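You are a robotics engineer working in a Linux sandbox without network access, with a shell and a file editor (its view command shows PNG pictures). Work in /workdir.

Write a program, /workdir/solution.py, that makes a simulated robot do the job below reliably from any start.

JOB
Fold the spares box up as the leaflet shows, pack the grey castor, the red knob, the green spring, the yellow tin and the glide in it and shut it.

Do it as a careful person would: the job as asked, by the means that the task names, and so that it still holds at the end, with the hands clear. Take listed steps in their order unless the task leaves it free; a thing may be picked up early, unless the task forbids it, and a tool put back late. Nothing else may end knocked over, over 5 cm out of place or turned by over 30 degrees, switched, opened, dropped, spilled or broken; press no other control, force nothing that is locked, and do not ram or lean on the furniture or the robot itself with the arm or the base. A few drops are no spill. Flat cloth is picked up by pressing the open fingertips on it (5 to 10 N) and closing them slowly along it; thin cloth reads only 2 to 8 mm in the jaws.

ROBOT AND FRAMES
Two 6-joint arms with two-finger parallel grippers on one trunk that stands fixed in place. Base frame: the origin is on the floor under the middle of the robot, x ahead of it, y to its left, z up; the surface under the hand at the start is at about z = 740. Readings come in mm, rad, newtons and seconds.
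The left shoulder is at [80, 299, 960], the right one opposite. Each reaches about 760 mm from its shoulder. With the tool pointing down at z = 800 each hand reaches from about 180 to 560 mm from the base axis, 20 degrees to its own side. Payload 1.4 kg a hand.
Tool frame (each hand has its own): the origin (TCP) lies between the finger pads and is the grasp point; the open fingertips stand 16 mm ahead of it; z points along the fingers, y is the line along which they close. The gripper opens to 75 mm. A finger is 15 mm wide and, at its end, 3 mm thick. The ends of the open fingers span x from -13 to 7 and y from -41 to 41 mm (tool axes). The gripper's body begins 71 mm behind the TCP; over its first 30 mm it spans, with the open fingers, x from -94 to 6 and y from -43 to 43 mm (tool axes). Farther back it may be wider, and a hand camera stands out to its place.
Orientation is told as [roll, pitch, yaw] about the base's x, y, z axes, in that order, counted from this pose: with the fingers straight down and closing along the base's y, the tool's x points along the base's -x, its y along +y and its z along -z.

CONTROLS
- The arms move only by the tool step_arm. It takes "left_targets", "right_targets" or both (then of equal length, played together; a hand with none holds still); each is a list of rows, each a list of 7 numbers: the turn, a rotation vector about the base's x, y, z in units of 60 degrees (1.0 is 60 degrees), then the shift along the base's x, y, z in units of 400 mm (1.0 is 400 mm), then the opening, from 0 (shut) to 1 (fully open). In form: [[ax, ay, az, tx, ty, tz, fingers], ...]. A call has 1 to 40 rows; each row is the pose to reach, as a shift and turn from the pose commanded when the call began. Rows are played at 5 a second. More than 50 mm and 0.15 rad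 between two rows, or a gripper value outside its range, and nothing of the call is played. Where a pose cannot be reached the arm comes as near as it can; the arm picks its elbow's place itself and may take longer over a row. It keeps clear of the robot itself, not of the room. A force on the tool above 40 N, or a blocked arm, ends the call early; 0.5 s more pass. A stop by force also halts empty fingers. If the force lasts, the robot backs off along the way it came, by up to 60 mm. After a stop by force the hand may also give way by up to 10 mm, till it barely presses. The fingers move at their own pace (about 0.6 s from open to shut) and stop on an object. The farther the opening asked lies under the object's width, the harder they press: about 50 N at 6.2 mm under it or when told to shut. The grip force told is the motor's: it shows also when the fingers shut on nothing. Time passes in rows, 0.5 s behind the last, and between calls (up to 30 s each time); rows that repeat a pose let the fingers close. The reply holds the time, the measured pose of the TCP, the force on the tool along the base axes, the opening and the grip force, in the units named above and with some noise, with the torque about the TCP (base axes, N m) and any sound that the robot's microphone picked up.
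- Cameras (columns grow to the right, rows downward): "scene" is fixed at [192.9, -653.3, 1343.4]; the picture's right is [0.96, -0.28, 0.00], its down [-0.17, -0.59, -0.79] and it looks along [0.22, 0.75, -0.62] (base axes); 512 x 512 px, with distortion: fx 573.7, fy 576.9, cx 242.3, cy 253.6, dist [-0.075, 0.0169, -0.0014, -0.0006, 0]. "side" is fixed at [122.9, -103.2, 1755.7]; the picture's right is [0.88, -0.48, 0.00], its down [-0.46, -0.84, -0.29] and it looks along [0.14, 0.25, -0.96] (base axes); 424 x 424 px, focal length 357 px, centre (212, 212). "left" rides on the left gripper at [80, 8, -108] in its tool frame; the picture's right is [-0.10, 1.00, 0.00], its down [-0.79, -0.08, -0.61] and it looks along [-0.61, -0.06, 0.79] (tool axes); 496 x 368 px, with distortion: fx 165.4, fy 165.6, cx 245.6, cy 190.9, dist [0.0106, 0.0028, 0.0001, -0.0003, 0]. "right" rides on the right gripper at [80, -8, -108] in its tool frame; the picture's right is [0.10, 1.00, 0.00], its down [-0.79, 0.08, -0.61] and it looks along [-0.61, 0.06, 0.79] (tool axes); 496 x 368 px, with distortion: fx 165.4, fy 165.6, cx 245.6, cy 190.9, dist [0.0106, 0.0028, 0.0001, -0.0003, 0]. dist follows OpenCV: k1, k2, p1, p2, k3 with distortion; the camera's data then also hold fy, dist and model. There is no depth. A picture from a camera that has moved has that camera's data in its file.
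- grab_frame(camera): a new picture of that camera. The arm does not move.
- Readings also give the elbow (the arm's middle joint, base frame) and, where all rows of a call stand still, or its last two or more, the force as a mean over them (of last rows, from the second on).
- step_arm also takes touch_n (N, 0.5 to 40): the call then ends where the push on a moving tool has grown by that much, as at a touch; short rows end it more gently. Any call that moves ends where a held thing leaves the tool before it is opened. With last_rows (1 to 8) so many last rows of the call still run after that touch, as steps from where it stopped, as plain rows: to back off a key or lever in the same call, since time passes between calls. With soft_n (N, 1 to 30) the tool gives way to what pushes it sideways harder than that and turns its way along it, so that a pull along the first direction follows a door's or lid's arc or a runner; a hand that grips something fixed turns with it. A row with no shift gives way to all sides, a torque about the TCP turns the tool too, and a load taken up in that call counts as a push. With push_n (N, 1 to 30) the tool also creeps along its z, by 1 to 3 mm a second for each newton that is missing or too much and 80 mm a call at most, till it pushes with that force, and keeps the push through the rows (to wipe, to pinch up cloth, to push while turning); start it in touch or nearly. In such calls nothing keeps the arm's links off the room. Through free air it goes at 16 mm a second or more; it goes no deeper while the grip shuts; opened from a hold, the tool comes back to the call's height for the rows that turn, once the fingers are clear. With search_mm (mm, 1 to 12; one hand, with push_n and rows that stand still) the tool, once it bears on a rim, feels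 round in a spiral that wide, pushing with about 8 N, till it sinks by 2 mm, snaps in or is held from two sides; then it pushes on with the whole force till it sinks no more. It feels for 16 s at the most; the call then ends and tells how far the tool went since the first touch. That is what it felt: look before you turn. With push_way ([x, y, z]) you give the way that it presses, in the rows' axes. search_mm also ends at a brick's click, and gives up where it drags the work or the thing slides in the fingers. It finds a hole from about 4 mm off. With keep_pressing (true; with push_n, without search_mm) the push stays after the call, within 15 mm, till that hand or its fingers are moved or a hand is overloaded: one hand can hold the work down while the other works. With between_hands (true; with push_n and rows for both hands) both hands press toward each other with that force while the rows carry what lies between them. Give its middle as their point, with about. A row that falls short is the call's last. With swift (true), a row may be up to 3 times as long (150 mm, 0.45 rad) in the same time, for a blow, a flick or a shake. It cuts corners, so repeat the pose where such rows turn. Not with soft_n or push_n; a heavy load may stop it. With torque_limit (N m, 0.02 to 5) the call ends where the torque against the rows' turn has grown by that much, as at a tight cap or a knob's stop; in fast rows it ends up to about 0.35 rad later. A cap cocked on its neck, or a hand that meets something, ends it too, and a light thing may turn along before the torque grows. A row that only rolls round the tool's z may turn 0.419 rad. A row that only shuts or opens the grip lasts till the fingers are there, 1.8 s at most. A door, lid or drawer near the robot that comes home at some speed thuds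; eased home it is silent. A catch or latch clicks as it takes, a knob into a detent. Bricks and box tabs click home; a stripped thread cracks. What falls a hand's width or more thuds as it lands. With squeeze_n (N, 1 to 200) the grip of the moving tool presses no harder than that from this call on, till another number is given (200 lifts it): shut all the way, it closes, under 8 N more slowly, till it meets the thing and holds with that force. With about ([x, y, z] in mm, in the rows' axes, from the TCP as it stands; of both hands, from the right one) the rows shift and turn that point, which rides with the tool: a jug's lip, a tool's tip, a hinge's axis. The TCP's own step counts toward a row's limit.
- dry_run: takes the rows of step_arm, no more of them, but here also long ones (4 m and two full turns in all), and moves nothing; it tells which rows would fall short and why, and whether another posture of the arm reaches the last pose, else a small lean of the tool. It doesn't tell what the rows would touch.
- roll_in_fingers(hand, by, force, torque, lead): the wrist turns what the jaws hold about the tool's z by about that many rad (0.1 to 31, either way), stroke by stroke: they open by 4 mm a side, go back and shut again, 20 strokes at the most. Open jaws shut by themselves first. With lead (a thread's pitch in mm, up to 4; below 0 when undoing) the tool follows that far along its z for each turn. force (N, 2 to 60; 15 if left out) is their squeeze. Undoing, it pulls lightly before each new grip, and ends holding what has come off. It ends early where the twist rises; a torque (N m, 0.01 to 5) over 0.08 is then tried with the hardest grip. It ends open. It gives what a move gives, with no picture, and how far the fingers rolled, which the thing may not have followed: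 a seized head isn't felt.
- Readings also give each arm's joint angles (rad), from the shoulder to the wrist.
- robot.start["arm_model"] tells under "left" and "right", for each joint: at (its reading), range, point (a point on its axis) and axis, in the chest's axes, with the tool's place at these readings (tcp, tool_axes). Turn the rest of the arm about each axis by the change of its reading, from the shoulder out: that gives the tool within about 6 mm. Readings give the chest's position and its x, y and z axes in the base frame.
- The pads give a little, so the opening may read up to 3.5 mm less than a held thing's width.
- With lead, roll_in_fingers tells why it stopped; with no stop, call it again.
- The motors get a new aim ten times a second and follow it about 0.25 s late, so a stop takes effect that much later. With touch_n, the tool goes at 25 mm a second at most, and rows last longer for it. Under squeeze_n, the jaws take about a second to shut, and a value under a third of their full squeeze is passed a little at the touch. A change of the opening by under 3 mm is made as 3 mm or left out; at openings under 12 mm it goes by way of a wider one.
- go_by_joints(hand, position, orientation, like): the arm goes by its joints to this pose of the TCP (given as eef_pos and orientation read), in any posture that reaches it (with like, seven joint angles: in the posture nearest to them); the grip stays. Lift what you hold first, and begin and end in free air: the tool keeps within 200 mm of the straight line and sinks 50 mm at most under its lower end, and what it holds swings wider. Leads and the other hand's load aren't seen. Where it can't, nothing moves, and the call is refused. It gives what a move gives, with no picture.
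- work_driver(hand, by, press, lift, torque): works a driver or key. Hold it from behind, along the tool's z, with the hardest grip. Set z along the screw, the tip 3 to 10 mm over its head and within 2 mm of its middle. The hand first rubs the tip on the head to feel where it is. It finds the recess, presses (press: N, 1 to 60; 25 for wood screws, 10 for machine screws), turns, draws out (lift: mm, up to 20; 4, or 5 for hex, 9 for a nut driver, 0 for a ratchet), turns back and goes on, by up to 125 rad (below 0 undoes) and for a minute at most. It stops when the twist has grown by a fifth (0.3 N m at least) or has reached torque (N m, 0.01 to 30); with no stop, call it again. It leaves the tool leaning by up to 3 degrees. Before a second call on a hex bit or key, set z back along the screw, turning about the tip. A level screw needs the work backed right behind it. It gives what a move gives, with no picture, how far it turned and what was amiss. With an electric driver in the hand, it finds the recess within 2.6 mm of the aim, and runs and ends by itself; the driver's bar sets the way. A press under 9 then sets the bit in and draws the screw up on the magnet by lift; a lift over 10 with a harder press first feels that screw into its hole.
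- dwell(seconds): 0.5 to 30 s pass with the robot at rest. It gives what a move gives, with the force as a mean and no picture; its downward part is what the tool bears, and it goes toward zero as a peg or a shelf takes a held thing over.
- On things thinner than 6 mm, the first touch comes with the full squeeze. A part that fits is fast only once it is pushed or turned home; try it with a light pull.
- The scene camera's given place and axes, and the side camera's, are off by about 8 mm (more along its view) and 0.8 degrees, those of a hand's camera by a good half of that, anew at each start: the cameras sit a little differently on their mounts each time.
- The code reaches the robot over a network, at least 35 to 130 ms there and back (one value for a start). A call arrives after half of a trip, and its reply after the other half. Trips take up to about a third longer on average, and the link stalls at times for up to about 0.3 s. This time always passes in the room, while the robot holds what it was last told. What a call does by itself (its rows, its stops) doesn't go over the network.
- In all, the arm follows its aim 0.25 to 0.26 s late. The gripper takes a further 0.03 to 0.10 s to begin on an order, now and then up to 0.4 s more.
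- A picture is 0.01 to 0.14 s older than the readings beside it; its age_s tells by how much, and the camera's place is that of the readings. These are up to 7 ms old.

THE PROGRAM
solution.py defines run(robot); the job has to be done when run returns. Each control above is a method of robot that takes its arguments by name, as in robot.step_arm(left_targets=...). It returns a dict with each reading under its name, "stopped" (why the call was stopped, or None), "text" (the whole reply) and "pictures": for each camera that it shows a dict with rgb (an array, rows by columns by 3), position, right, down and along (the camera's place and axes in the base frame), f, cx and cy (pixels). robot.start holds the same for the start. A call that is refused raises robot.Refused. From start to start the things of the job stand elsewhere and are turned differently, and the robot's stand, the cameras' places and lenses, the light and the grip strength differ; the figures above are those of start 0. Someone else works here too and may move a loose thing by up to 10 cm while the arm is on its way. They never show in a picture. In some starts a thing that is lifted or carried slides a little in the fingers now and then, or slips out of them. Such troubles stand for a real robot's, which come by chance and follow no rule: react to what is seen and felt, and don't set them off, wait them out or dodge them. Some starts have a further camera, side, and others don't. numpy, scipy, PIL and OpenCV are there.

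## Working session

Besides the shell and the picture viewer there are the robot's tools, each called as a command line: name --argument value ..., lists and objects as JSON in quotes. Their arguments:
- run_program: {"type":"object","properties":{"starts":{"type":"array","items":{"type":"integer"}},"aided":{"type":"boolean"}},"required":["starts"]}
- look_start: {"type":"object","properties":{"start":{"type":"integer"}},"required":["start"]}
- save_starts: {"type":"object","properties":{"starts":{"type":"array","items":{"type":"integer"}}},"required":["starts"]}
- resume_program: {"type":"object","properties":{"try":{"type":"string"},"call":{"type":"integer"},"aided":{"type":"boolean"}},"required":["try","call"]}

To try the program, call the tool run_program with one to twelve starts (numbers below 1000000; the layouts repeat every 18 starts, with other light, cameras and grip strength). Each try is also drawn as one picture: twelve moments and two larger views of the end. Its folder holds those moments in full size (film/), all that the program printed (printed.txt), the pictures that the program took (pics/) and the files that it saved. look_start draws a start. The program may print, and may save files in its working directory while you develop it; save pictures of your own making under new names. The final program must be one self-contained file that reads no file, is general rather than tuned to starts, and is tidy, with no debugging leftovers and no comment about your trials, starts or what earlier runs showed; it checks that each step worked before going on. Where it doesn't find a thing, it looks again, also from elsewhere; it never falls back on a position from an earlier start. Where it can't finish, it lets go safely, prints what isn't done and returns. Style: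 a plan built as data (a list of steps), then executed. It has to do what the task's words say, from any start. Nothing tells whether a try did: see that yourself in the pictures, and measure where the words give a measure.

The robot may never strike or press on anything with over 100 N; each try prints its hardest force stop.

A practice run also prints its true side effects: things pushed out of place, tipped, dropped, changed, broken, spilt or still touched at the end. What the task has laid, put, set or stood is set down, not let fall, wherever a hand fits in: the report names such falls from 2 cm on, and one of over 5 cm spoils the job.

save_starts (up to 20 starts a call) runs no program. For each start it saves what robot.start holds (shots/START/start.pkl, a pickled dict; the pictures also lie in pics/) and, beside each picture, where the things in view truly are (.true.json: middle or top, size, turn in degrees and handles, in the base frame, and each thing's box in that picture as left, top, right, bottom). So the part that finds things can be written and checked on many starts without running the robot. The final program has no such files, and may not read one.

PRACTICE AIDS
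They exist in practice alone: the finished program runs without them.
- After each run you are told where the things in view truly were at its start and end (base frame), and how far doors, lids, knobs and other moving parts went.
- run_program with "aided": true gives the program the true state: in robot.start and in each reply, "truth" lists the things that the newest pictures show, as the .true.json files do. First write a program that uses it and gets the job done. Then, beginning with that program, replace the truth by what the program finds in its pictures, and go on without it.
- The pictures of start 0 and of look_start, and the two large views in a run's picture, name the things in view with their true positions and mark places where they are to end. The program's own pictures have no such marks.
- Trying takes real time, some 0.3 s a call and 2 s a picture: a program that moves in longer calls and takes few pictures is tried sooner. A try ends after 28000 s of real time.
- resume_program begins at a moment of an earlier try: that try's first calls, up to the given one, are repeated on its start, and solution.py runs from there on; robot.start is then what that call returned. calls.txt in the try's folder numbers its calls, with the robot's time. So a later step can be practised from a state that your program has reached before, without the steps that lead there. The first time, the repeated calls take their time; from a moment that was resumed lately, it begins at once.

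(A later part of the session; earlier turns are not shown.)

```bash
cd /workdir; cat src/g_lid.py; cat src/h_job.py
```

```text
from f_fold import *


class Lidder(Folder):
    def lifting_lid(self):
        """A wing is pinched and led up, so that the lid no longer lies on the table."""
        def moves(arm, options):
            number, along, flip, lean, slip = options.T
            s, folds, box = 1 - 2 * number, self.belief.folds(), self.belief.box()

            def move(back, lid, opening=3, height=0, up=0, **more):
                bent = {'back': back, 'lid': lid}
                frames = panel_frames(folds | bent)
                pose = box @ self.pinch(WINGS, (number, s * along, flip, s * (lean - slip * (back + lid))), 26 + height, bent)
                return Move(pose, opening, up * (box @ frames['lid'])[:3, 2], folds=bent, touches=WINGS,
                            grip=3 * (opening == 3), **more)

            rest = rest_after(52)
            return [move(0, 0, 34, 50, cost=abs(lean + 30) / 40 + slip), move(0, 0, 34, step=12), move(0, 0, pause=3),
                    move(14, 8, up=2), move(33, 11, up=2.5), move(52, 12, up=2.5, pause=8),
                    move(rest, 1), move(rest, 1, 30, pause=2), move(rest, 1, 30, 50)]

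        return Stroke(grid((0, 1), (190, 205, 220), (-1, 1), (-40, -30, -20, -10), (0, 0.25, 0.5)), moves)

    def tray_hold(self):
        return self.holding((-50, -25, 0, 25, 50), (-30, -10, 15), lambda work: (0, 15), leans=(0, 28, 38))

    def lift_lid(self):
        arm, moves, holder = self.begin(self.lifting_lid(), self.tray_hold())
        self.follow(arm, moves[1:3], holder)
        self.play(squeeze_n=10)
        self.note('wing', arm)
        self.follow(arm, moves[3:6], holder)
        self.play()
        self.note('*lifted', arm)
        self.follow(arm, moves[6:-1], holder)
        self.play()
        self.follow(arm, moves[-1:], holder)
        self.play(squeeze_n=UNLIMITED)
        self.end(holder)
        self.belief.expect_folds({'back': rest_after(52), 'lid': 1}, 5)

    def on_lid(self, R, along, back, lid, deepest=80, share=1.0):
        """The shut fingers bear on the lid from behind, the nearer its crease the farther it has come over."""
        overlap = np.interp(back + lid, [70, 115], [28, deepest])
        move = self.pushing('back', 'lid', {'back': back, 'lid': lid}, R, along, 'back' if back < 89 else 'lid', overlap, share)
        return replace(move, touches=('lid', 'flap'), step=20)

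    def swinging_lid(self, last, deepest):
        """The lid is pushed until the back wall stands, and on until the lid's crease is at `last`."""
        folds = self.belief.folds()
        start, upright = np.array([folds['back'], folds['lid']]), np.array([90, min(last, 22 + folds['lid'])])
        path = [*np.linspace(start, upright, 7), *np.linspace(upright, (90, last), 3)[1:]]

        def moves(arm, options):
            along, R = options.T[0], hand(*options.T[1:])
            away, pushes = self.hinge('back')[:3, 0], [self.on_lid(R, along, *angles, deepest) for angles in path]
            cost = abs(along) / 100 + abs(options.T[3]) / 80 + (overhang(R) + 25) ** 2 / 2000
            return [clear(pushes[0], 40 * away + 55 * UP, cost=cost), clear(pushes[0], 34 * away, step=15),
                    replace(pushes[0], step=5), *pushes[1:]]

        options = grid((-30, 0, 30), range(-90, 91, 30), (-42, -30, -18), (-20, 0, 20))
        return Stroke(options[overhang(hand(*options.T[1:])) < 5], moves)

    def raise_back(self):
        arm, moves, holder = self.begin(self.swinging_lid(22, 28), self.tray_hold())
        self.follow(arm, moves[1:], holder)
        arm.wait(8)
        self.play()
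        self.note('*back up', arm)
        self.follow(arm, [replace(move, force=move.force * u) for move, u in zip(moves[-3:4:-1], (0.6, 0.3, 0, 0))], holder)
        arm.go(rigid(p=20 * self.hinge('back')[:3, 0] + 60 * UP) @ arm.plan)
        self.play()
        self.end(holder)
        self.belief.expect_folds({'back': 44, 'lid': 6}, 6)

    def tucking(self, lid):
        """The side of the shut fingers folds the flap until its edge hangs just inside the front wall."""
        folds = self.belief.folds() | {'back': 90, 'lid': lid}

        def moves(arm, options):
            along, R, box = options.T[0], hand(*options.T[1:]), self.belief.box()
            forward = np.array([0, 1.0, 0])

            def move(flap):
                frame = panel_frames(folds | {'flap': flap})['flap'] @ crease_frame('flap')
                edge = apply(frame, [PANELS['flap'].width, 0, -HALF])
                tip = edge + vec(along, -stands_out(R, forward, 26), -24)
                need = 0.5 + crease_moment('flap', flap, folds['flap']) / (frame[2, 3] - edge[2])
                return Move(box @ place(R, tip), 0, need * box[:3, 1], folds=folds | {'flap': flap}, step=6,
                            touches=('flap', 'lid', 'top', 'inner', 'front'))

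            path = [move(flap) for flap in np.linspace(min(folds['flap'], 60), 98, 5)]
            cost = abs(along) / 60 + ((overhang(spin(2, np.pi / 2) @ R) - 4) / 10) ** 2 + abs(options.T[2]) / 60
            return [clear(path[0], -28 * box[:3, 1], cost=cost, touches=()), *path]

        return Stroke(grid((-30, 0, 30), range(-135, 181, 45), (-15, 0, 15), (0, 9, 18, 27)), moves)

    def steer(self, paths):
        """Play the arms' moves one by one, each time pushing the harder the farther a hand has stayed behind."""
        extra = dict.fromkeys(paths, 0.0)
        for moves in zip(*paths.values()):
            for arm, move in zip(paths, moves):
                size = np.linalg.norm(move.force)
                self.follow(arm, [replace(move, force=move.force / size * np.clip(size + extra[arm], -4, 19))])
            self.play()
            for arm, move in zip(paths, moves):
                way = move.force / np.linalg.norm(move.force)
                lag = way @ (apply(arm.plan, arm.at) - apply(arm.pose(), arm.at))
                extra[arm] += 0.8 * lag / max(way @ arm.softness(arm.plan, arm.at) @ way, 0.5)
                self.note('#' * (arm is list(paths)[0]) + f'steer {[round(v) for k, v in move.folds.items() if k in ("lid", "flap")]}', arm)

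    def wall_hold(self):
        return self.holding((-40, 0, 40), (-71,), lambda work: (0, -71), on_wall=True, leans=(32, 42))

    def shut_lid(self):
        arm, moves, tucker = self.begin(self.swinging_lid(38, 80), self.wall_hold())
        local, box = inverse(self.hinge('back')) @ moves[0].pose, self.belief.box()

        def at(lid, share=0.6):
            return self.on_lid(local[:3, :3], apply(local, TIP)[1], 90, lid, share=share)

        self.follow(arm, moves[1:], tucker)
        self.play()
        ready, *tuck = self.tucking(57).moves(*self.chosen(self.tucking(57), arms=[tucker])[:2])
        tucker.go(tucker.plan).go(rigid(p=-45 * box[:3, 1] + 25 * UP) @ tucker.plan).go(ready.pose)
        self.play()
        still, last = replace(ready, force=0.01 * box[:3, 1]), tuck[-1]
        self.steer({arm: [at(50), at(57), at(57), *[at(57, share) for share in np.linspace(0.6, 1, 6)], *[at(lid, 1.3) for lid in (63, 69, 75, 81, 86)]],
                    tucker: [still] * 3 + tuck + [last] + [replace(last, force=last.force * u) for u in (1, 1, 0.7, 0.3, 0.1)]})
        tucker.go(ready.pose)
        self.play()
        self.steer({arm: [at(90, 1.4), at(92, 1.6), at(92, 1.6)]})
        arm.rise(70)
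        self.play()
        self.end(None)
        self.belief.expect_folds({'back': 88, 'lid': 93, 'flap': 85}, 3)
from g_lid import *
# ---------------------------------------------------------------- the job


def guesses(angles):
    return [dict(zip(angles, row)) for row in grid(*angles.values())]


class Job(Lidder):
    """The steps of the plan. Each does the next thing that its goal still needs and says whether the goal is met."""

    doubts = ()
    surveyed = False

    def angle(self, name):
        return self.belief.folds()[name]

    def short_of(self, names, least):
        return sorted((name for name in names if self.angle(name) < least), key=lambda name: self.angle(name) < 7)

    def check(self):
        self.inspect(self.doubts)

    def find_things(self):
        self.survey()
        self.surveyed = True
        return True

    def stand_up(self, names, over, least):
        """Fold flaps so far over that they spring back to at least this angle."""
        def strokes(job, name):
            cost = job.choose(job.cracking(name))[0] if job.angle(name) < 7 else 0
            job.belief.expect_folds({name: max(job.angle(name), 14)}, 1)
            return cost if cost == np.inf else cost / 2 + job.choose(job.folding_over(name, over), job.holding_for(name))[0]

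        if self.short_of(names, least):
            name = self.pick(self.short_of(names, least), strokes, 2.9)
            rest, ears = self.angle(name), [ear for ear in EARS if PANELS[ear].parent == name]
            angle = min(max(over, rest + 78), 172)
            self.doubts = [guesses({name: np.arange(0, 42 if rest < 7 else rest_after(angle) + 9, 5)}),
                           *[guesses({ear: range(-45, 1, 5)}) for ear in ears]]
            if rest < 7:
                self.crack(name)
            else:
                self.fold_over(name, angle)
            self.check()
        return not self.short_of(names, least)

    def loosen_front(self):
        """Tip the front's free edge off the table while there is room for that."""
        self.make_room(lambda job: job.choose(job.cracking('inner'))[0], 1.5)
        self.doubts = [[{'top': a, 'inner': a * 0.6} for a in range(0, 20, 2)]]
        self.crack('inner')
        self.check()
        return self.angle('top') + self.angle('inner') / 2 > 4

    def ear_turn(self, name):
        """The cost of turning an ear in, in one go or two, and how far to turn it first."""
        rest, hold = self.angle(name), self.holding_anywhere()
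        best = self.choose(self.turning_ear(name, 162), hold)[0] - 0.5, 162
        for first in (90, 130, 55) if best[0] > 2.4 and rest < 15 else ():
            cost = self.choose(self.turning_ear(name, first), hold)[0]
            if cost < best[0]:
                self.belief.x[Belief.FOLDS[CREASES.index(name)]] = rest_after(first)
                best = min(best, (max(cost, self.choose(self.turning_ear(name, 162), hold)[0]), first))
                self.belief.x[Belief.FOLDS[CREASES.index(name)]] = rest
        return best

    def turn_ears_in(self):
        if self.short_of(EARS, 80):
            name = self.pick(self.short_of(EARS, 80), lambda job, name: job.ear_turn(name)[0], 2.9)
            self.doubts = [guesses({name: range(-45, 94, 8)})]
            self.turn_ear(name, self.ear_turn(name)[1])
        return not self.short_of(EARS, 80)

    def build_front(self):
        self.make_room(lambda job: job.choose(job.rolling_front(), job.holding_base())[0], 2.4)
        self.doubts = [[dict(zip(FRONT, (front, *bends))) for front in range(0, 60, 8)
                        for bends in ((8, 5), (22, 8), (36, 14), (46, 32), (68, 32))]]
        if not self.rolled():
            self.clicks = 0
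        if not self.clicks:
            self.roll_front()
        for along in (0, -50, 50):
            self.press_tabs(along)
            if self.clicks:
                break
        self.check()
        return self.clicks > 0 and self.rolled()

    def lid_work(self):
        """The cost of the hardest stroke that is still to be made with the lid."""
        costs = []
        if self.angle('back') < 10:
            costs.append(self.choose(self.lifting_lid(), self.tray_hold())[0])
            self.belief.expect_folds({'back': 20}, 1)
        if self.angle('back') < 35 and sum(costs) < np.inf:
            costs.append(self.choose(self.swinging_lid(22, 28), self.tray_hold())[0])
            self.belief.expect_folds({'back': 44, 'lid': 6}, 1)
        if sum(costs) < np.inf:
            costs.append(self.choose(self.swinging_lid(38, 80), self.wall_hold())[0])
        return max(costs)

    def stand_back(self):
        self.make_room(Job.lid_work, 3)
        self.doubts = [guesses({'back': range(0, 70, 5), 'lid': (0, 6, 12)})]
        if self.angle('back') < 10:
            self.lift_lid()
        elif self.angle('back') < 35:
            self.raise_back()
        self.check()
        return self.angle('back') > 35

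    def put_in(self, name):
        self.doubts = ()
        if self.handled:
            self.find_again()
        if name not in self.packed:
            self.pack(name)
        return name in self.packed

    def close_up(self):
        self.make_room(Job.lid_work, 3.5)
        self.doubts = [guesses({'back': range(35, 91, 8), 'lid': range(0, 91, 10), 'flap': (35, 55)})]
        self.shut_lid()
        self.check()
        return self.angle('back') + self.angle('lid') > 168

    def let_go(self):
        """Set down what is carried, take the hands off the work and draw them back."""
        for arm in self.arms:
            arm.rows = []
            if arm.load and arm.width > 4:
                self.travel(arm, shift(0, 0, 60) @ arm.load.pose).go(arm.load.pose, step=8).wait(2)
                self.play()
            arm.load, arm.bulk = None, 0.0
            arm.go(arm.pose()).wait(3, min(arm.width + 20, OPEN) if arm.width > 1 else 0)
        self.play(squeeze_n=UNLIMITED)
        for arm in 2 * sorted(self.arms, key=lambda arm: -arm.plan[2, 3]):
            try:
                self.back_off(arm)
            except Trouble as trouble:
                print(f'backing off: {trouble}')
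        for arm in sorted(self.arms, key=lambda arm: arm.side * arm.plan[1, 3]):
            self.park(arm)

    def back_off(self, arm):
        """A short move, upwards if it can, that gains most room from the work and the other arm."""
        ways = grid((-30, 0, 30), (-30, 0, 30), (0, 20, 45))
        q = arm.joints(rigid(p=ways * np.linspace(0.25, 1, 4)[:, None, None]) @ arm.plan)
        room = np.array([self.clearances(arm, each, arm.width) for each in q])
        cost = np.exp(-np.clip(room, -4, 3)).sum((0, 2)) + np.linalg.norm(ways - 20 * UP, axis=1) / 200
        arm.go(rigid(p=ways[cost.argmin()]) @ arm.plan, step=10)
        self.play()

    def recover(self):
        """After a trouble: hands off, and a fresh look at the box and the spares."""
        self.let_go()
        if self.surveyed:
            self.belief.loosen(6)
            self.check()
        if self.handled:
            self.find_again()

    def find_again(self):
        """Look for the spare that was last handled or missed."""
        lenses = self.views(self.FIRST_VIEWS)
        self.fit(lenses)
        self.seek([self.handled], lenses)
        if self.angle('front') > 80 and self.in_box(self.handled):
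            self.packed.append(self.handled)
        self.handled = None


@dataclass
class Step:
    what: str
    action: callable
    arguments: tuple = ()
    tries: int = 5


PLAN = [Step('find the blank and the spares', Job.find_things),
        Step('fold the side walls up', Job.stand_up, (SIDES, 152, 84), 12),
        Step('lift the edge of the front', Job.loosen_front),
        Step('turn the four ears in', Job.turn_ears_in, tries=14),
        Step('raise the front and roll the inner wall in till its tabs click', Job.build_front, tries=7),
        Step('fold the wings up', Job.stand_up, (WINGS, 168, 87), 12),
        Step('fold the flap up', Job.stand_up, (('flap',), 108, 48), 7),
        Step('raise the back wall', Job.stand_back, tries=7),
        *[Step(f'pack the {name}', Job.put_in, (name,), 7) for name in ('grey castor', 'red knob', 'green spring', 'yellow tin', 'glide')],
        Step('shut the lid', Job.close_up)]


def perform(job, step):
    """Work at a step until its goal is met; says whether it was."""
    for _ in range(step.tries):
        try:
            if step.action(job, *step.arguments):
                return True
        except Trouble as trouble:
            print(f'{step.what}: {trouble}')
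            try:
                job.recover()
            except Trouble as again:
                print(f'looking again: {again}')
    return False


def run(robot):
    job = Job(robot)
    for number, step in enumerate(PLAN):
        if not perform(job, step):
            print('Not done: ' + '; '.join(step.what for step in PLAN[number:]))
            break
    try:
        job.let_go()
    except Trouble as trouble:
        print(f'drawing back: {trouble}')
```

```bash
cd /workdir; cat src/a_base.py src/b_arm.py
```

```text
"""Folds the spares box as its leaflet shows, packs the five spares and shuts it.

Lengths are mm, forces N, angles of creases degrees. The box frame has its origin on the table
under the middle of the base, x towards a side wall and y towards the lid.
"""
import copy
import functools
import itertools
import re
from dataclasses import dataclass, field, replace

import cv2
import numpy as np
from scipy.sparse.csgraph import dijkstra
from scipy.spatial.transform import Rotation

TABLE = 740.0
UP = np.array([0.0, 0.0, 1.0])
rad = np.radians


class Trouble(Exception):
    """A step did not go as planned."""


class NoRoom(Trouble):
    """No way was found for the hands to do something."""


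# ---------------------------------------------------------------- geometry

def spin(axis, angle):
    """Rotation(s) about the x (0), y (1) or z (2) axis."""
    c, s = np.cos(angle), np.sin(angle)
    i, j = (axis + 1) % 3, (axis + 2) % 3
    R = np.zeros(np.shape(angle) + (3, 3))
    R[..., axis, axis] = 1
    R[..., i, i], R[..., i, j], R[..., j, i], R[..., j, j] = c, -s, s, c
    return R


def turn(vector):
    return cv2.Rodrigues(np.array(vector, float))[0]


def rotvec(R):
    return Rotation.from_matrix(R).as_rotvec()


def vec(x, y, z):
    return np.stack(np.broadcast_arrays(x, y, z), -1).astype(float)


def times(R, v):
    v = np.asarray(v, float)
    return v @ R.T if R.ndim == 2 else (R @ v[..., None])[..., 0]


def rigid(R=np.eye(3), p=(0, 0, 0)):
    T = np.zeros(np.broadcast_shapes(R.shape[:-2], np.shape(p)[:-1]) + (4, 4))
    T[..., :3, :3], T[..., :3, 3], T[..., 3, 3] = R, p, 1
    return T


def shift(x, y, z):
    return rigid(p=vec(x, y, z))


def apply(T, points):
    return times(T[..., :3, :3], points) + T[..., :3, 3]


def inverse(T):
    R = np.swapaxes(T[..., :3, :3], -1, -2)
    return rigid(R, -times(R, T[..., :3, 3]))


def nudge(x):
    return rigid(turn(x[3:6]), x[:3])


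def gap(A, B):
    """Distance and angle between two poses."""
    return np.linalg.norm(B[:3, 3] - A[:3, 3]), np.linalg.norm(rotvec(B[:3, :3] @ A[:3, :3].T))


def blend(A, B, u):
    R = turn(u * rotvec(B[:3, :3] @ A[:3, :3].T)) @ A[:3, :3]
    return rigid(R, A[:3, 3] + u * (B[:3, 3] - A[:3, 3]))


def flat_pose(x, y, yaw):
    return rigid(spin(2, yaw), vec(x, y, TABLE))


def moved(planes, T):
    """The planes (outward normal, offset) of a convex solid after a rigid motion."""
    normals = planes[:, :3] @ T[:3, :3].T
    return np.hstack([normals, planes[:, 3:] + normals @ T[:3, 3:]])


def beyond(points, planes):
    """For each plane, how far the points lie outside it."""
    planes = planes.astype(points.dtype)
    return (planes[:, :3] @ points.reshape(-1, 3).T - planes[:, 3:]).reshape(len(planes), *points.shape[:-1])


def solid_distance(points, planes):
    return beyond(points, planes).max(0)


def capped(vector, length):
    return vector / max(np.linalg.norm(vector) / length, 1)


def grid(*axes):
    return np.array(list(itertools.product(*axes)), float)


# ---------------------------------------------------------------- the blank

HALF = 1.5   # half the thickness of the card
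WALL = 53.0  # from the crease at a wall's foot to the one at its top


@dataclass
class Panel:
    """A convex piece of card; it lies `way` from its crease, which is `offset` from the origin."""
    parent: str
    way: tuple
    offset: float
    corners: np.ndarray

    def __post_init__(self):
        V = np.array(self.corners, float)
        if np.sum(V[:, 0] * np.roll(V[:, 1], -1) - V[:, 1] * np.roll(V[:, 0], -1)) < 0:
            V = V[::-1]
        self.corners = V
        sides = np.roll(V, -1, 0) - V
        lengths = np.hypot(*sides.T)
        sides = sides / lengths[:, None]
        normals = vec(sides[:, 1], -sides[:, 0], 0)
        self.planes = np.vstack([[0, 0, 1, HALF], [0, 0, -1, HALF],
                                 np.c_[normals, np.sum(normals[:, :2] * V, 1)]])
        self.edge_points = np.array([[*(a + d * t), z, *d, 0] for a, d, n in zip(V, sides, lengths)
                                     for t in np.arange(min(5, n / 2), n - 1, 6) for z in (HALF, -HALF)])
        self.width = (V @ self.way).max() - self.offset
        self.length = np.ptp(V @ self.way[::-1])


def make_panels():
    def band(x0, y0, x1, y1):
        return [(x0, y0), (x1, y1), (-x1, y1), (-x0, y0)]

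    panels = {'base': Panel('', (0, 0), 0, band(96.6, -76.5, 96.6, 76.5)),
              'front': Panel('base', (0, -1), 76.5, band(96.6, -76.5, 96.6, -129.5)),
              'top': Panel('front', (0, -1), 129.5, band(93.8, -129.5, 93.8, -136.6)),
              'inner': Panel('top', (0, -1), 136.6, band(93.8, -136.6, 90.9, -189.2)),
              'back': Panel('base', (0, 1), 76.5, band(96.6, 76.5, 96.6, 129.5)),
              'lid': Panel('back', (0, 1), 129.5, band(92.9, 129.5, 92.9, 273.4)),
              'flap': Panel('lid', (0, 1), 272.5, band(87.2, 273.4, 75.4, 317.2))}
    tab = np.array([(36, -189.2), (36, -192.1), (68, -192.1), (68, -189.2)])
    side = np.array([(96.6, -73.3), (149.8, -73.3), (149.8, 73.3), (96.6, 73.3)])
    ear = np.array([(99.5, 73.3), (147.9, 73.3), (147.9, 113.9), (138, 133.7), (99.5, 133.7)])
    wing = np.array([(92.9, 135.5), (107, 141.3), (122, 157.7), (137, 185.3), (137, 248.7), (92.9, 266.2)])
    for s, name in ((1, 'right '), (-1, 'left ')):
        panels[name + 'tab'] = Panel('inner', (0, -1), 189.2, tab * [s, 1])
        panels[name + 'side'] = Panel('base', (s, 0), 96.6, side * [s, 1])
        panels[name + 'back ear'] = Panel(name + 'side', (0, 1), 73.3, ear * [s, 1])
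        panels[name + 'front ear'] = Panel(name + 'side', (0, -1), 73.3, ear * [s, -1])
        panels[name + 'wing'] = Panel('lid', (s, 0), 92, wing * [s, 1])
    return panels


PANELS = make_panels()
CREASES = [name for name in PANELS if name != 'base' and not name.endswith('tab')]
SIDES, WINGS = ('right side', 'left side'), ('right wing', 'left wing')
EARS = tuple(name for name in PANELS if name.endswith('ear'))
FRONT = ('front', 'top', 'inner')


def panel_frames(folds):
    """For each panel, the map from the flat blank (z = 0 in mid card) to the box frame."""
    frames = {'base': shift(0, 0, HALF)}
    for name, panel in list(PANELS.items())[1:]:
        x, y = panel.way
        hinge = vec(x, y, 0) * panel.offset
        R = turn(vec(y, -x, 0) * rad(folds.get(name, 0.0)))
        frames[name] = frames[panel.parent] @ rigid(R, hinge - R @ hinge)
    return frames


def crease_frame(name):
    """On the flat blank: origin on the panel's crease, x along the panel, z up."""
    x = vec(*PANELS[name].way, 0)
    return rigid(np.c_[x, np.cross(UP, x), UP], x * PANELS[name].offset)


def rest_after(fold):
    """The angle that a crease springs back to."""
    return max(0.0, 0.59 * (fold - 15.5), fold - 69)


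def crease_moment(name, angle, rest):
    """N mm to hold a crease, which now rests at `rest`, at this angle."""
    farthest = min(max(rest, 0) / 0.59 + 15.5, max(rest, 0) + 69)
    share = np.clip((angle - rest) / (farthest - rest), 0, 1)
    ears = np.interp(angle, [130, 150], [0, 230]) if name.endswith('side') else 0  # their roots meet the walls
    share *= 0.5 if name in ('top', 'inner') else 1
    return PANELS[name].length * (1.5 + 0.0116 * max(angle, farthest)) * share + ears


def card_distance(points, name, frame):
    """Distance of points from a panel."""
    out = np.maximum(beyond(points, moved(PANELS[name].planes, frame)), 0)
    return np.sqrt((out[0] + out[1]) ** 2 + out[2:].max(0) ** 2)
from a_base import *
# ---------------------------------------------------------------- the arms

DOWN = np.diag([-1.0, 1.0, -1.0])
LOWEST = np.array([-2.583, -1.536, 0.38, -1.536, 0.035, -2.059])
HIGHEST = np.array([3.019, 2.059, 3.054, 1.536, 3.107, 2.059])
STIFFNESS = np.array([75, 72, 75, 21, 18, 15.0])      # N m / rad of the servos
DRAG = np.array([3.5, 10, 7, 5, 6, 6]) * 1e-3         # rad by which friction makes a joint trail
FLEX = np.array([1, 1.2, 0.5, 5, 7, 3]) * 1e-3        # rad / N m that the encoders do not see
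PLAY = np.array([2.6, 0.6, 0, 0, 1, 0.7]) * 1e-3      # rad of backlash
LINK_WEIGHTS = np.array([0, 1.4, 1, 0.45, 0.4, 0.75]) * 9.81
TIP = np.array([0, 0, 16.0])
OPEN = 75.0


def chain(side, q):
    """Points on the six joint axes, the axes, and the tool's pose. side: 1 left, -1 right."""
    q = np.moveaxis(q, -1, 0)
    A0 = spin(2, q[0])
    A1 = A0 @ spin(1, q[1])
    A2 = A1 @ spin(1, q[2] - np.pi / 2)
    A3 = A2 @ spin(1, q[3] - np.pi / 2)
    A4 = A3 @ spin(0, np.pi / 2 - q[4])
    A5 = A4 @ spin(2, -q[5])
    steps = [0 * A0[..., 0] + [60, -300, 960], A0 @ [20, 0, 0], A1 @ [0, 0, 264], A2 @ [245, 0, 60],
             A3 @ [0, 0, -74], 0 * A0[..., 0], A5 @ [-44, 0, -166.3]]
    mirror = np.array([1, -side, 1])
    points = np.cumsum(np.stack(steps, -2), -2) * mirror
    axes = np.stack([A0[..., 2], A0[..., 1], A0[..., 1], A0[..., 1], -A3[..., 0], -A4[..., 2]], -2)
    R = A5 @ DOWN * np.outer(mirror, mirror)
    return points[..., :6, :], axes * mirror * -side, rigid(R, points[..., 6, :])


def joints_of(side, T):
    """Joint angles for tool pose(s); beyond its reach the elbow comes out over-stretched."""
    mirror = np.array([1, -side, 1])
    M = T[..., :3, :3] * np.outer(mirror, mirror) @ DOWN
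    wrist = T[..., :3, 3] * mirror + M @ [44, 0, 166.3] - [60, -300, 960]
    q0 = np.arctan2(wrist[..., 1], wrist[..., 0])
    N = spin(2, -q0) @ M
    pitch = np.arctan2(N[..., 0, 2], N[..., 2, 2])
    out = np.hypot(wrist[..., 0], wrist[..., 1]) - 20 + 74 * np.sin(pitch)
    up = wrist[..., 2] + 74 * np.cos(pitch)
    upper, fore = 264.0, np.hypot(245, 60)
    cosine = (out ** 2 + up ** 2 - upper ** 2 - fore ** 2) / (2 * upper * fore)
    bend = np.arccos(np.clip(cosine, -1, 1))
    q1 = np.arctan2(out, up) - np.arctan2(fore * np.sin(bend), upper + fore * np.cos(bend))
    q2 = bend + np.arctan2(60, 245) - np.maximum(cosine - 1, 0)
    return np.stack([q0, q1, q2, pitch - q1 - q2 + np.pi, np.arccos(np.clip(-N[..., 1, 2], -1, 1)),
                     -np.arctan2(N[..., 1, 0], N[..., 1, 1])], -1)


def joint_room(q):
    return np.minimum(q - LOWEST, HIGHEST - q).min(-1)


def hand(yaw, lean_x=0.0, lean_y=0.0):
    """Tool orientation: fingers down, turned by yaw, then their tips swung towards +x and +y."""
    return spin(1, -rad(lean_x)) @ spin(0, rad(lean_y)) @ spin(2, rad(yaw)) @ DOWN


def place(R, point, at=TIP):
    """The tool pose with orientation R that has the tool's point `at` at `point`."""
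    return rigid(R, np.asarray(point, float) - times(R, at))


def rows_to(A, B):
    """The poses of the fewest rows that lead from one pose to another."""
    distance, angle = gap(A, B)
    n = int(max(distance / 48, angle / 0.145)) + 1
    return [blend(A, B, k / n) for k in range(1, n + 1)]


class Arm:
    """Turns true poses and wanted forces into rows for a soft arm with calibration errors.

    The calibration holds six joint offsets, the camera's mount and the pose of the arm's foot.
    """

    def __init__(self, name, reply, calibration):
        self.name, self.side = name, 1 if name == 'left' else -1
        self.calibration = calibration
        self.heading = np.zeros(6)
        self.at, self.load, self.bulk = TIP, None, 0.0
        self.home = place(hand(15 * self.side), [290, 400 * self.side, 930])
        self.read(reply)
        self.opening, self.aim = OPEN, self.told
        self.restart()

    def read(self, reply):
        R = Rotation.from_euler('xyz', reply[self.name + '_orientation']).as_matrix() @ DOWN
        self.told = rigid(R, reply[self.name + '_eef_pos'])
        self.force = np.array(reply[self.name + '_force'], float)
        self.width = float(reply[self.name + '_width'])

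    def restart(self):
        """Drop the queued rows and plan on from where the tool is."""
        self.rows, self.push, self.last_row = [], np.zeros(6), self.aim
        self.plan = self.pose()
        self.q = self.joints(self.plan)

    def foot(self, calibration):
        centre = np.array([60, 300 * self.side, 960.0])
        R = turn(calibration[15:18])
        return rigid(R, centre + calibration[12:15] - R @ centre)

    def joints(self, T):
        return joints_of(self.side, inverse(self.foot(self.calibration)) @ T)

    def yielding(self, q, push, at):
        """What the joints give unseen under weight and push, and the torques of the push."""
        P, Z, T = chain(self.side, q)
        lever = apply(T, at)[..., None, :] - P
        torque = np.sum(np.cross(Z, lever) * push[..., None, :3] + Z * push[..., None, 3:], -1) * 1e-3
        centres = (P + P[..., [0, 2, 3, 4, 4, 5], :]) / 2
        centres[..., 5, :] += 70 * Z[..., 5, :]
        carried = np.triu(np.ones((6, 6))) * LINK_WEIGHTS
        moment = carried @ centres - P * carried.sum(1)[:, None]
        weight = (moment[..., 0] * Z[..., 1] - moment[..., 1] * Z[..., 0]) * 1e-3
        return FLEX * (weight - torque) - PLAY * np.clip(self.heading + torque / 0.3, -1, 1), torque

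    def aim_joints(self, q, push, at):
        give, torque = self.yielding(q, push, at)
        return q - self.calibration[:6] - give + torque / STIFFNESS

    def softness(self, T, at=TIP):
        """The matrix of how far (mm / N) a point of the tool gives way."""
        P, Z, tool = chain(self.side, self.joints(T))
        speed = np.cross(Z, apply(tool, at)[..., None, :] - P)
        return np.swapaxes(speed, -1, -2) @ (speed / STIFFNESS[:, None]) * 1e-3

    def firmest(self, T, at=TIP):
        """The hardest press downwards that does not take the aim so far off that the arm counts as blocked."""
        return np.minimum(19, 88 / np.linalg.norm(self.softness(T, at)[..., 2], axis=-1))

    def bent_joints(self):
        q = joints_of(self.side, self.told)
        return q + self.yielding(q, self.push, self.at)[0]

    def pose(self, calibration=None, bent=None):
        """Where the tool truly is."""
        calibration = self.calibration if calibration is None else calibration
        bent = self.bent_joints() if bent is None else bent
        return self.foot(calibration) @ chain(self.side, bent + calibration[:6])[2]

    def lag(self):
        return apply(self.plan, self.at) - apply(self.pose(), self.at)

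    def force_for(self, offset):
        """The force by which the aim has to change to move the tool's point so far, rather too little than too much."""
        return np.linalg.solve(self.softness(self.plan, self.at) + 0.3 * np.eye(3), offset)

    def add(self, q, push):
        self.heading = np.clip(self.heading + 3 * (q - self.q) / DRAG, -1, 1)
        aim = self.aim_joints(q, push, self.at) + DRAG * self.heading
        T = chain(self.side, np.clip(aim, LOWEST - 0.025, HIGHEST + 0.025))[2]
        self.rows += [(row, self.opening) for row in rows_to(self.last_row, T)]
        self.last_row, self.q = T, q

    def go(self, T, push=(), opening=None, at=None, step=30.0):
        """Queue a straight move of the tool's point `at`, ending with this force and torque there."""
        push = np.r_[push, np.zeros(6 - len(push))]
        self.opening = self.opening if opening is None else opening
        self.at = self.at if at is None else at
        point = rigid(p=self.at)
        distance, angle = gap(self.plan @ point, T @ point)
        n = int(max(distance / step, angle / 0.12, np.linalg.norm((push - self.push)[:3]) / 4.5)) + 1
        for u in np.arange(1, n + 1) / n:
            pose = blend(self.plan @ point, T @ point, u) @ inverse(point)
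            self.add(self.joints(pose), self.push + u * (push - self.push))
        self.plan, self.push = T, push
        return self

    def swing(self, path):
        """Queue a free move through these joint angles."""
        self.push = np.zeros(6)
        for q in path:
            self.add(q, self.push)
        self.plan = self.foot(self.calibration) @ chain(self.side, self.q)[2]
        return self

    def wait(self, rows=1, opening=None):
        self.opening = self.opening if opening is None else opening
        self.rows += [(self.last_row, self.opening)] * rows
        return self

    def targets(self):
        return [[*rotvec(T[:3, :3] @ self.aim[:3, :3].T) / rad(60), *(T[:3, 3] - self.aim[:3, 3]) / 400, opening / OPEN]
                for T, opening in self.rows[:40]]

    def played(self, count, short=(0, 0)):
        """Take rows off the queue, the last of which fell short by this distance and angle."""
        before, last = [self.aim, *[T for T, _ in self.rows]][count - 1:count + 1]
        self.aim = blend(last, before, min(1, np.max(np.divide(short, np.maximum(gap(before, last), (1, 0.02))))))
        self.rows = self.rows[count:]

    def rise(self, height):
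        return self.go(self.plan).go(shift(0, 0, height) @ self.plan)


def beads(a, b, n):
    return np.linspace(a, b, n)


def finger_beads():
    """Spheres (x, y, z, radius) that fill one shut finger, from its tip up."""
    rows = []
    for depth, n in ((2, 2), (11, 3), (23, 4), (38, 5), (56, 5), (74, 5)):
        taper = np.interp(np.linspace(0, 1, n), [0, 0.35, 1], [0.3 if depth > 30 else 0.12, 0.28, 0.12])
        radius = (3.5 + depth * taper) / 2
        x = np.linspace(7 - radius[0], -8 - 1.08 * depth + radius[-1], n)
        rows.append(np.c_[x, radius, np.full(n, 16 - depth), radius])
    return np.vstack(rows)


FINGER = finger_beads()
BODY = np.vstack([beads((-10, -29, -86, 23), (-76, -26, -86, 23), 3), beads((-10, 29, -86, 23), (-76, 26, -86, 23), 3),
                  beads((-44, 0, -115, 33), (-44, 0, -175, 33), 3), beads((10, 0, -125, 14), (86, 0, -116, 20), 4)])
TIP_BEADS = np.flatnonzero(np.tile(FINGER[:, 2] > 0, 2))
PAD_BEADS = np.flatnonzero(np.tile(FINGER[:, 2] > -45, 2))
RADII = np.r_[FINGER[:, 3], FINGER[:, 3], BODY[:, 3], [36] * 2, [38] * 5, [42, 48, 52], [50, 46, 44, 44]]


def arm_beads(side, q, opening):
    """Centres of the spheres (RADII) that fill fingers, hand, wrist and arm."""
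    P, Z, T = chain(side, q)
    finger = FINGER[:, :3] + vec(0, np.asarray(opening)[..., None] / 2, 0)
    tool = np.concatenate([finger, finger * [1, -1, 1], np.broadcast_to(BODY[:, :3], finger.shape[:-2] + (len(BODY), 3))], -2)
    shoulder, elbow, fore, wrist = (P[..., k:k + 1, :] for k in (1, 2, 3, 4))
    forward = Z[..., 4:5, :] * side
    return np.concatenate([tool @ np.swapaxes(T[..., :3, :3], -1, -2) + T[..., None, :3, 3],
                           wrist + forward * [[45], [70]], wrist + (fore - wrist) * [[0.55], [1]],
                           fore + (elbow - fore) * np.linspace(0.15, 1, 6)[:, None],
                           elbow + (shoulder - elbow) * np.linspace(0.18, 0.72, 4)[:, None]], -2)
```

```bash
cd /workdir; cat src/d_plan.py
```

```text
from c_sight import *
# ---------------------------------------------------------------- choosing and making moves

SHELF = np.array([[1, 0, 0, 172], [0, 1, 0, 425], [0, -1, 0, 425], [0, 0, 1, 853], [0, 0, -1, -795.0]])
UNLIMITED = 200
SHORT_ROW = re.compile(r'(left|right) hand out of reach[^:]*: row (\d+)(?:.*?short by ([\d.]+) mm and ([\d.]+) rad)?')


@dataclass
class Move:
    """A waypoint of a stroke. Pose, push and point hold one entry for each option of the stroke."""
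    pose: np.ndarray
    opening: float = 0.0
    force: np.ndarray = (0.0, 0.0, 0.0)
    torque: np.ndarray = (0.0, 0.0, 0.0)
    at: np.ndarray = (0.0, 0.0, 16.0)
    folds: dict = field(default_factory=dict)   # creases that the stroke has bent by then
    touches: tuple = ()                         # panels or spares that the pads may touch
    box: np.ndarray = None                      # where the stroke has dragged the box by then
    grip: float = 0.0                           # how far under `opening` the jaws are asked to go
    step: float = 30.0
    pause: int = 0
    cost: np.ndarray = 0.0                      # how little each option is liked

    def push(self):
        return np.concatenate(np.broadcast_arrays(self.force, self.torque), -1).astype(float)


@dataclass
class Stroke:
    """The ways to do one thing: rows of options, and an arm's moves for such rows."""
    options: np.ndarray
    moves: callable
    mismatch: callable = None  # of a hold: how badly each row suits the working hand's option


def penalty(margin):
    return np.where(margin > 0, np.exp(-np.maximum(margin, 0)), np.inf)


def arm_gap(one, many):
    """Least distance of one arm's beads from each set of the other's."""
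    one, many = (np.float32(points - [350, 0, 850]) for points in (one, many))
    square = (many * many).sum(-1)[..., None] + (one * one).sum(-1) - 2 * many @ one.T
    return (np.sqrt(np.maximum(square, 0)) - np.float32(RADII[:, None] + RADII)).min((1, 2))


class Hands:
    """Both arms, what is known of the table, and moves that keep clear of it."""

    def __init__(self, robot):
        self.robot, self.belief = robot, Belief()
        self.arms = [Arm(name, robot.start, self.belief.x[Belief.ARM[name]]) for name in ('left', 'right')]
        self.gains = {arm: white_balance(robot.start['pictures'][arm.name]) for arm in self.arms}
        self.spares, self.packed, self.obstacles, self.clicks = {}, [], [], 0
        self.sights = {arm: Lens(robot.start['pictures'][arm.name], 1, arm) for arm in self.arms}
        for arm, lens in self.sights.items():
            lens.pose = arm.plan @ MOUNT[arm.name]
            lens.hide(self.shapes(arm, arm.q, 0)[0], RADII, SHELF)

    def other(self, arm):
        return self.arms[arm is self.arms[0]]

    def call(self, control, **arguments):
        return getattr(self.robot, control)(**arguments)

    def play(self, **options):
        """Play the queued rows of both arms together, and go on past harmless hitches."""
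        hitches = 0
        while any(arm.rows for arm in self.arms):
            trouble, harm = self.play_some(options)
            hitches += harm
            if hitches >= 1:
                for arm in self.arms:
                    arm.restart()
                raise Trouble(f'a move was cut short: {trouble}')

    def play_some(self, options):
        """One call of step_arm; returns what cut it short, if anything did, and how bad that is, from 0 to 1."""
        busy = [arm for arm in self.arms if arm.rows]
        for arm in busy:
            arm.rows[:1] = [(T, arm.rows[0][1]) for T in rows_to(arm.aim, arm.rows[0][0])]
        count = max(len(arm.rows) for arm in busy)
        try:
            reply = self.call('step_arm', **{arm.name + '_targets': arm.wait(count - len(arm.rows)).targets() for arm in busy},
                              **options)
        except self.robot.Refused as refusal:
            return refusal, 1
        self.clicks += reply['text'].count('click')
        stop, shorts = reply['stopped'] or '', SHORT_ROW.findall(reply['text'])
        last = min(count, 40, *map(int, re.findall(r'in row (\d+)', stop)), *[int(short[1]) for short in shorts])
        shorts = {name: (float(mm or 30), float(angle or 0.1)) for name, _, mm, angle in shorts}
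        for arm in self.arms:
            arm.read(reply)
            if stop:
                arm.aim, arm.rows = arm.told, arm.wait(1).rows[last - 1 if arm in busy else 0:]
            elif arm in busy:
                arm.played(last, shorts.get(arm.name, (0, 0)))
        if stop:
            return stop, 0.25 if 'left the tool' in stop and not any(arm.load for arm in self.arms) else 1
        return 'out of reach', sum(0.05 + mm / 100 + angle for mm, angle in shorts.values())

    def level(self):
        """Let the arm with fewer queued rows wait for the other."""
        for arm in self.arms:
            arm.wait(max(len(self.other(arm).rows) - len(arm.rows), 0))

    def picture(self, arm):
        lens = Lens(self.call('grab_frame', camera=arm.name)['pictures'][arm.name], self.gains[arm], arm)
        arm.told = lens.pose @ inverse(MOUNT[arm.name])
        lens.bent = arm.bent_joints()
        if arm.width > OPEN - 1:
            self.belief.see_fingertips(lens)
        lens.pose = self.belief.camera(lens, self.belief.x)
        bodies = [self.shapes(each, each.joints(each.pose()), each.width)[0] for each in self.arms]
        lens.hide(np.vstack(bodies), np.tile(RADII, 2), SHELF + [0, 0, 0, 10])
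        return lens

    def adopt(self, lenses, share, belief, poses, least=0.45):
        """Take over a fit if it found enough of the card's outline; says whether it did."""
        if share >= least:
            self.belief = belief
            for lens, pose in zip(lenses, poses):
                lens.pose = pose
            for arm in self.arms:
                arm.calibration = belief.x[Belief.ARM[arm.name]]
        return share >= least

    def fit(self, lenses):
        return self.adopt(lenses, *self.belief.fitted(lenses))

    def look(self, arm):
        """Correct the belief by a picture; only an outline that is nowhere near it is a trouble."""
        lens = self.picture(arm)
        fit = self.belief.fitted([lens])
        if not self.adopt([lens], *fit) and fit[0] < 0.3:
            raise Trouble('the box is not where it was')

    def shapes(self, arm, q, opening, push=np.zeros(6), at=TIP):
        """Beads of the arm as it stands, beads as its controller sees it, and the room left to its joints."""
        aim = arm.aim_joints(q, push, at)
        real = apply(arm.foot(arm.calibration), arm_beads(arm.side, q, opening))
        return real, arm_beads(arm.side, aim, opening), joint_room(aim)

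    def margins(self, shapes, folds={}, touches=(), box=None, bulk=0.0):
        """Clearances, each in units of what is comfortable; `bulk` is how far a load stands out from the fingertips."""
        real, aimed, room = shapes
        tips, pads = np.zeros((2, len(RADII)), np.float32)
        tips[TIP_BEADS] = pads[PAD_BEADS] = 999
        radii = RADII + bulk * (tips > 0)
        card, things = np.full((2,) + real.shape[:-1], 999, np.float32)
        local = np.float32(apply(inverse(self.belief.box() if box is None else box), real))
        for name, frame in panel_frames(self.belief.folds() | folds).items():
            card = np.minimum(card, card_distance(local, name, frame) + pads * (name in touches))
        for name, spare in self.spares.items():
            if spare.pose is not None:
                things = np.minimum(things, spare.distance(real) + pads * (name in touches))
        for planes in self.obstacles:
            things = np.minimum(things, (solid_distance(real, planes) - RADII - 6) / 2 + RADII)
        clearances = [(card - 1, 5), (things - 1, 5), (real[..., 2] - TABLE + tips * (bulk == 0), 3),
                      (np.minimum(solid_distance(real, SHELF), solid_distance(aimed, SHELF)) - 2, 5)]
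        return np.stack([room / 0.06] + [(d - radii).min(-1) / unit for d, unit in clearances], -1)

    def rate(self, arm, moves):
        """The options of a stroke that can be made: their numbers, their costs and their beads at each move."""
        count = max(len(move.pose) for move in moves)
        joints = [np.broadcast_to(arm.joints(move.pose), (count, 6)) for move in moves]
        keep = np.flatnonzero(joint_room(np.array(joints)).min(0) > -0.05)
        cost, shapes = np.zeros((len(keep), 5)), []
        for move, q in zip(moves, joints):
            if not len(keep):
                break
            push, at = np.broadcast_to(move.push(), (count, 6)), np.broadcast_to(move.at, (count, 3))
            shape = self.shapes(arm, q[keep], move.opening, push[keep], at[keep])
            cost = np.maximum(cost, penalty(self.margins(shape, move.folds, move.touches, move.box)))
            good = np.isfinite(cost).all(1)
            keep, cost, shapes = keep[good], cost[good], [s[:, good] for s in shapes + [np.array(shape[:2])]]
        return keep, cost.sum(1) + np.broadcast_to(sum(move.cost for move in moves), count)[keep], np.array(shapes)

    def present(self, arm):
        return self.shapes(arm, arm.q, arm.width, arm.push, arm.at)

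    def choose(self, stroke, hold=None, arms=None):
        """The least cost of a stroke, its arm and option, and the other arm's option for holding meanwhile."""
        best, choice = np.inf, None
        for arm in arms or self.arms:
            moves = stroke.moves(arm, stroke.options)
            keep, cost, shapes = self.rate(arm, moves)
            if not len(keep):
                continue
            if hold is None:
                if arms and self.other(arm).push.any():
                    beside = self.present(self.other(arm))
                    cost += penalty((np.min([arm_gap(beside[k], shape[k]) for shape in shapes for k in (0, 1)], 0) - 5) / 8)
                if cost.min() < best:
                    best, choice = cost.min(), (arm, stroke.options[keep[cost.argmin()]], None)
                continue
            holding = hold.moves(self.other(arm), hold.options)
            holding += [replace(holding[-1], folds=move.folds, cost=0) for move in moves if move.folds]
            held, held_cost, held_shapes = self.rate(self.other(arm), holding)
            for i in np.argsort(cost)[:200 * bool(len(held))]:
                total = cost[i] + held_cost + hold.mismatch(hold.options[held], stroke.options[keep[i]])
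                crowding = np.zeros(len(held))
                for shape in shapes[::-1, :, i]:
                    for k in (0, 1):
                        j = np.flatnonzero(total + crowding < best)
                        crowding[j] = np.maximum(crowding[j], penalty((arm_gap(shape[k], held_shapes[-1, k, j]) - 5) / 8))
                j = np.argmin(total + crowding)
                if total[j] + crowding[j] < best:
                    best, choice = total[j] + crowding[j], (arm, stroke.options[keep[i]], hold.options[held[j]])
        return best, choice

    def clearances(self, arm, q, opening):
        """The margins of an arm in free air, and last its margin from the other arm."""
        other = self.other(arm)
        beside, shapes = self.present(other), self.shapes(arm, q, opening)
        apart = np.minimum(arm_gap(beside[0], shapes[0]), arm_gap(beside[1], shapes[1]))
        return np.c_[self.margins(shapes, bulk=arm.bulk), (apart - (5 if other.push.any() else 25)) / 8]

    def route(self, arm, goal, opening):
        """The legs, in joint angles, of a free way to a pose, or None; the opening changes after the first leg."""
        margins = functools.partial(self.clearances, arm)

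        def toll(q, room):
            height = chain(arm.side, q)[2][:, 2, 3] - TABLE
            return 0.1 + np.exp(-np.clip(room / 3, -2, None)).sum(1) + height / 500 * (arm.load is not None)

        start, end = arm.joints(np.array([arm.plan, goal]))
        first, last = margins(start[None], arm.width)[0], margins(end[None], opening)[0]
        allowed = np.minimum(0, np.minimum(first, np.r_[last[:-1], 0]) - 0.3)
        spread = grid((230, 330, 450), np.array([0, 130, 260, 400]) * arm.side, (830, 900, 970))
        vias = [[arm.home], *[place(T[:3, :3], spread) for T in (arm.plan, goal)],
                *[shift([0, 0, 0, -60], np.array([0, 0, 80, 0]) * arm.side, [45, 110, 30, 30]) @ T for T in (arm.plan, goal)]]
        vias = np.vstack([(start + end) / 2, arm.joints(np.vstack(vias))])
        nodes = np.vstack([start, end, vias[(margins(vias, opening) >= allowed).all(1)]])
        rows = np.ceil(np.max(abs(nodes[:, None] - nodes) / [0.06, 0.07, 0.09, 0.11, 0.11, 0.13], -1) + 1e-6)
        tolls = toll(nodes, margins(nodes, opening))
        cost, legs = rows * np.minimum(tolls[:, None], tolls) + 0.2, {}
        cost[0, 1] = np.inf
        while True:
            before, way = dijkstra(cost, indices=0, return_predecessors=True)[1], [1]
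            if before[1] < 0:
                return None
            while way[0]:
                way.insert(0, before[way[0]])
            if all(leg in legs for leg in zip(way, way[1:])):
                return [legs[leg] for leg in zip(way, way[1:])]
            for i, j in zip(way, way[1:]):
                if (i, j) not in legs:
                    legs[i, j] = q = np.linspace(nodes[i], nodes[j], int(rows[i, j]) + 1)[1:]
                    room = margins(q, opening if i else arm.width)
                    cost[i, j] = toll(q, room).sum() + 0.2 if (room >= allowed).all() else np.inf

    def travel(self, arm, goal, opening=None, ask=True):
        """Queue a move through free air; the other arm makes way if it has to."""
        opening, other = arm.opening if opening is None else opening, self.other(arm)
        legs = self.route(arm, goal, opening)
        if legs is None and ask and not other.push.any():
            self.travel(other, other.home, ask=False)
            self.play()
            legs = self.route(arm, goal, opening)
        if legs is None:
            raise Trouble(f'no free way for the {arm.name} arm')
        arm.swing(legs[0])
        arm.opening = opening
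        return arm.swing(np.vstack(legs[1:]))

    def park(self, arm):
        if gap(arm.plan, arm.home)[0] > 25:
            self.travel(arm, arm.home)
            self.play()

    def follow(self, arm, moves, holder=None):
        """Queue a stroke; the hand that holds the work leans against its sideways push."""
        for move in moves:
            arm.go(move.pose, move.push(), max(move.opening - move.grip, 0), np.array(move.at), move.step)
            arm.wait(move.pause)
            if holder:
                holder.wait(max(0, len(arm.rows) - len(holder.rows) - 1))
                holder.go(holder.plan, np.r_[-0.45 * move.push()[:2], holder.push[2]])
```

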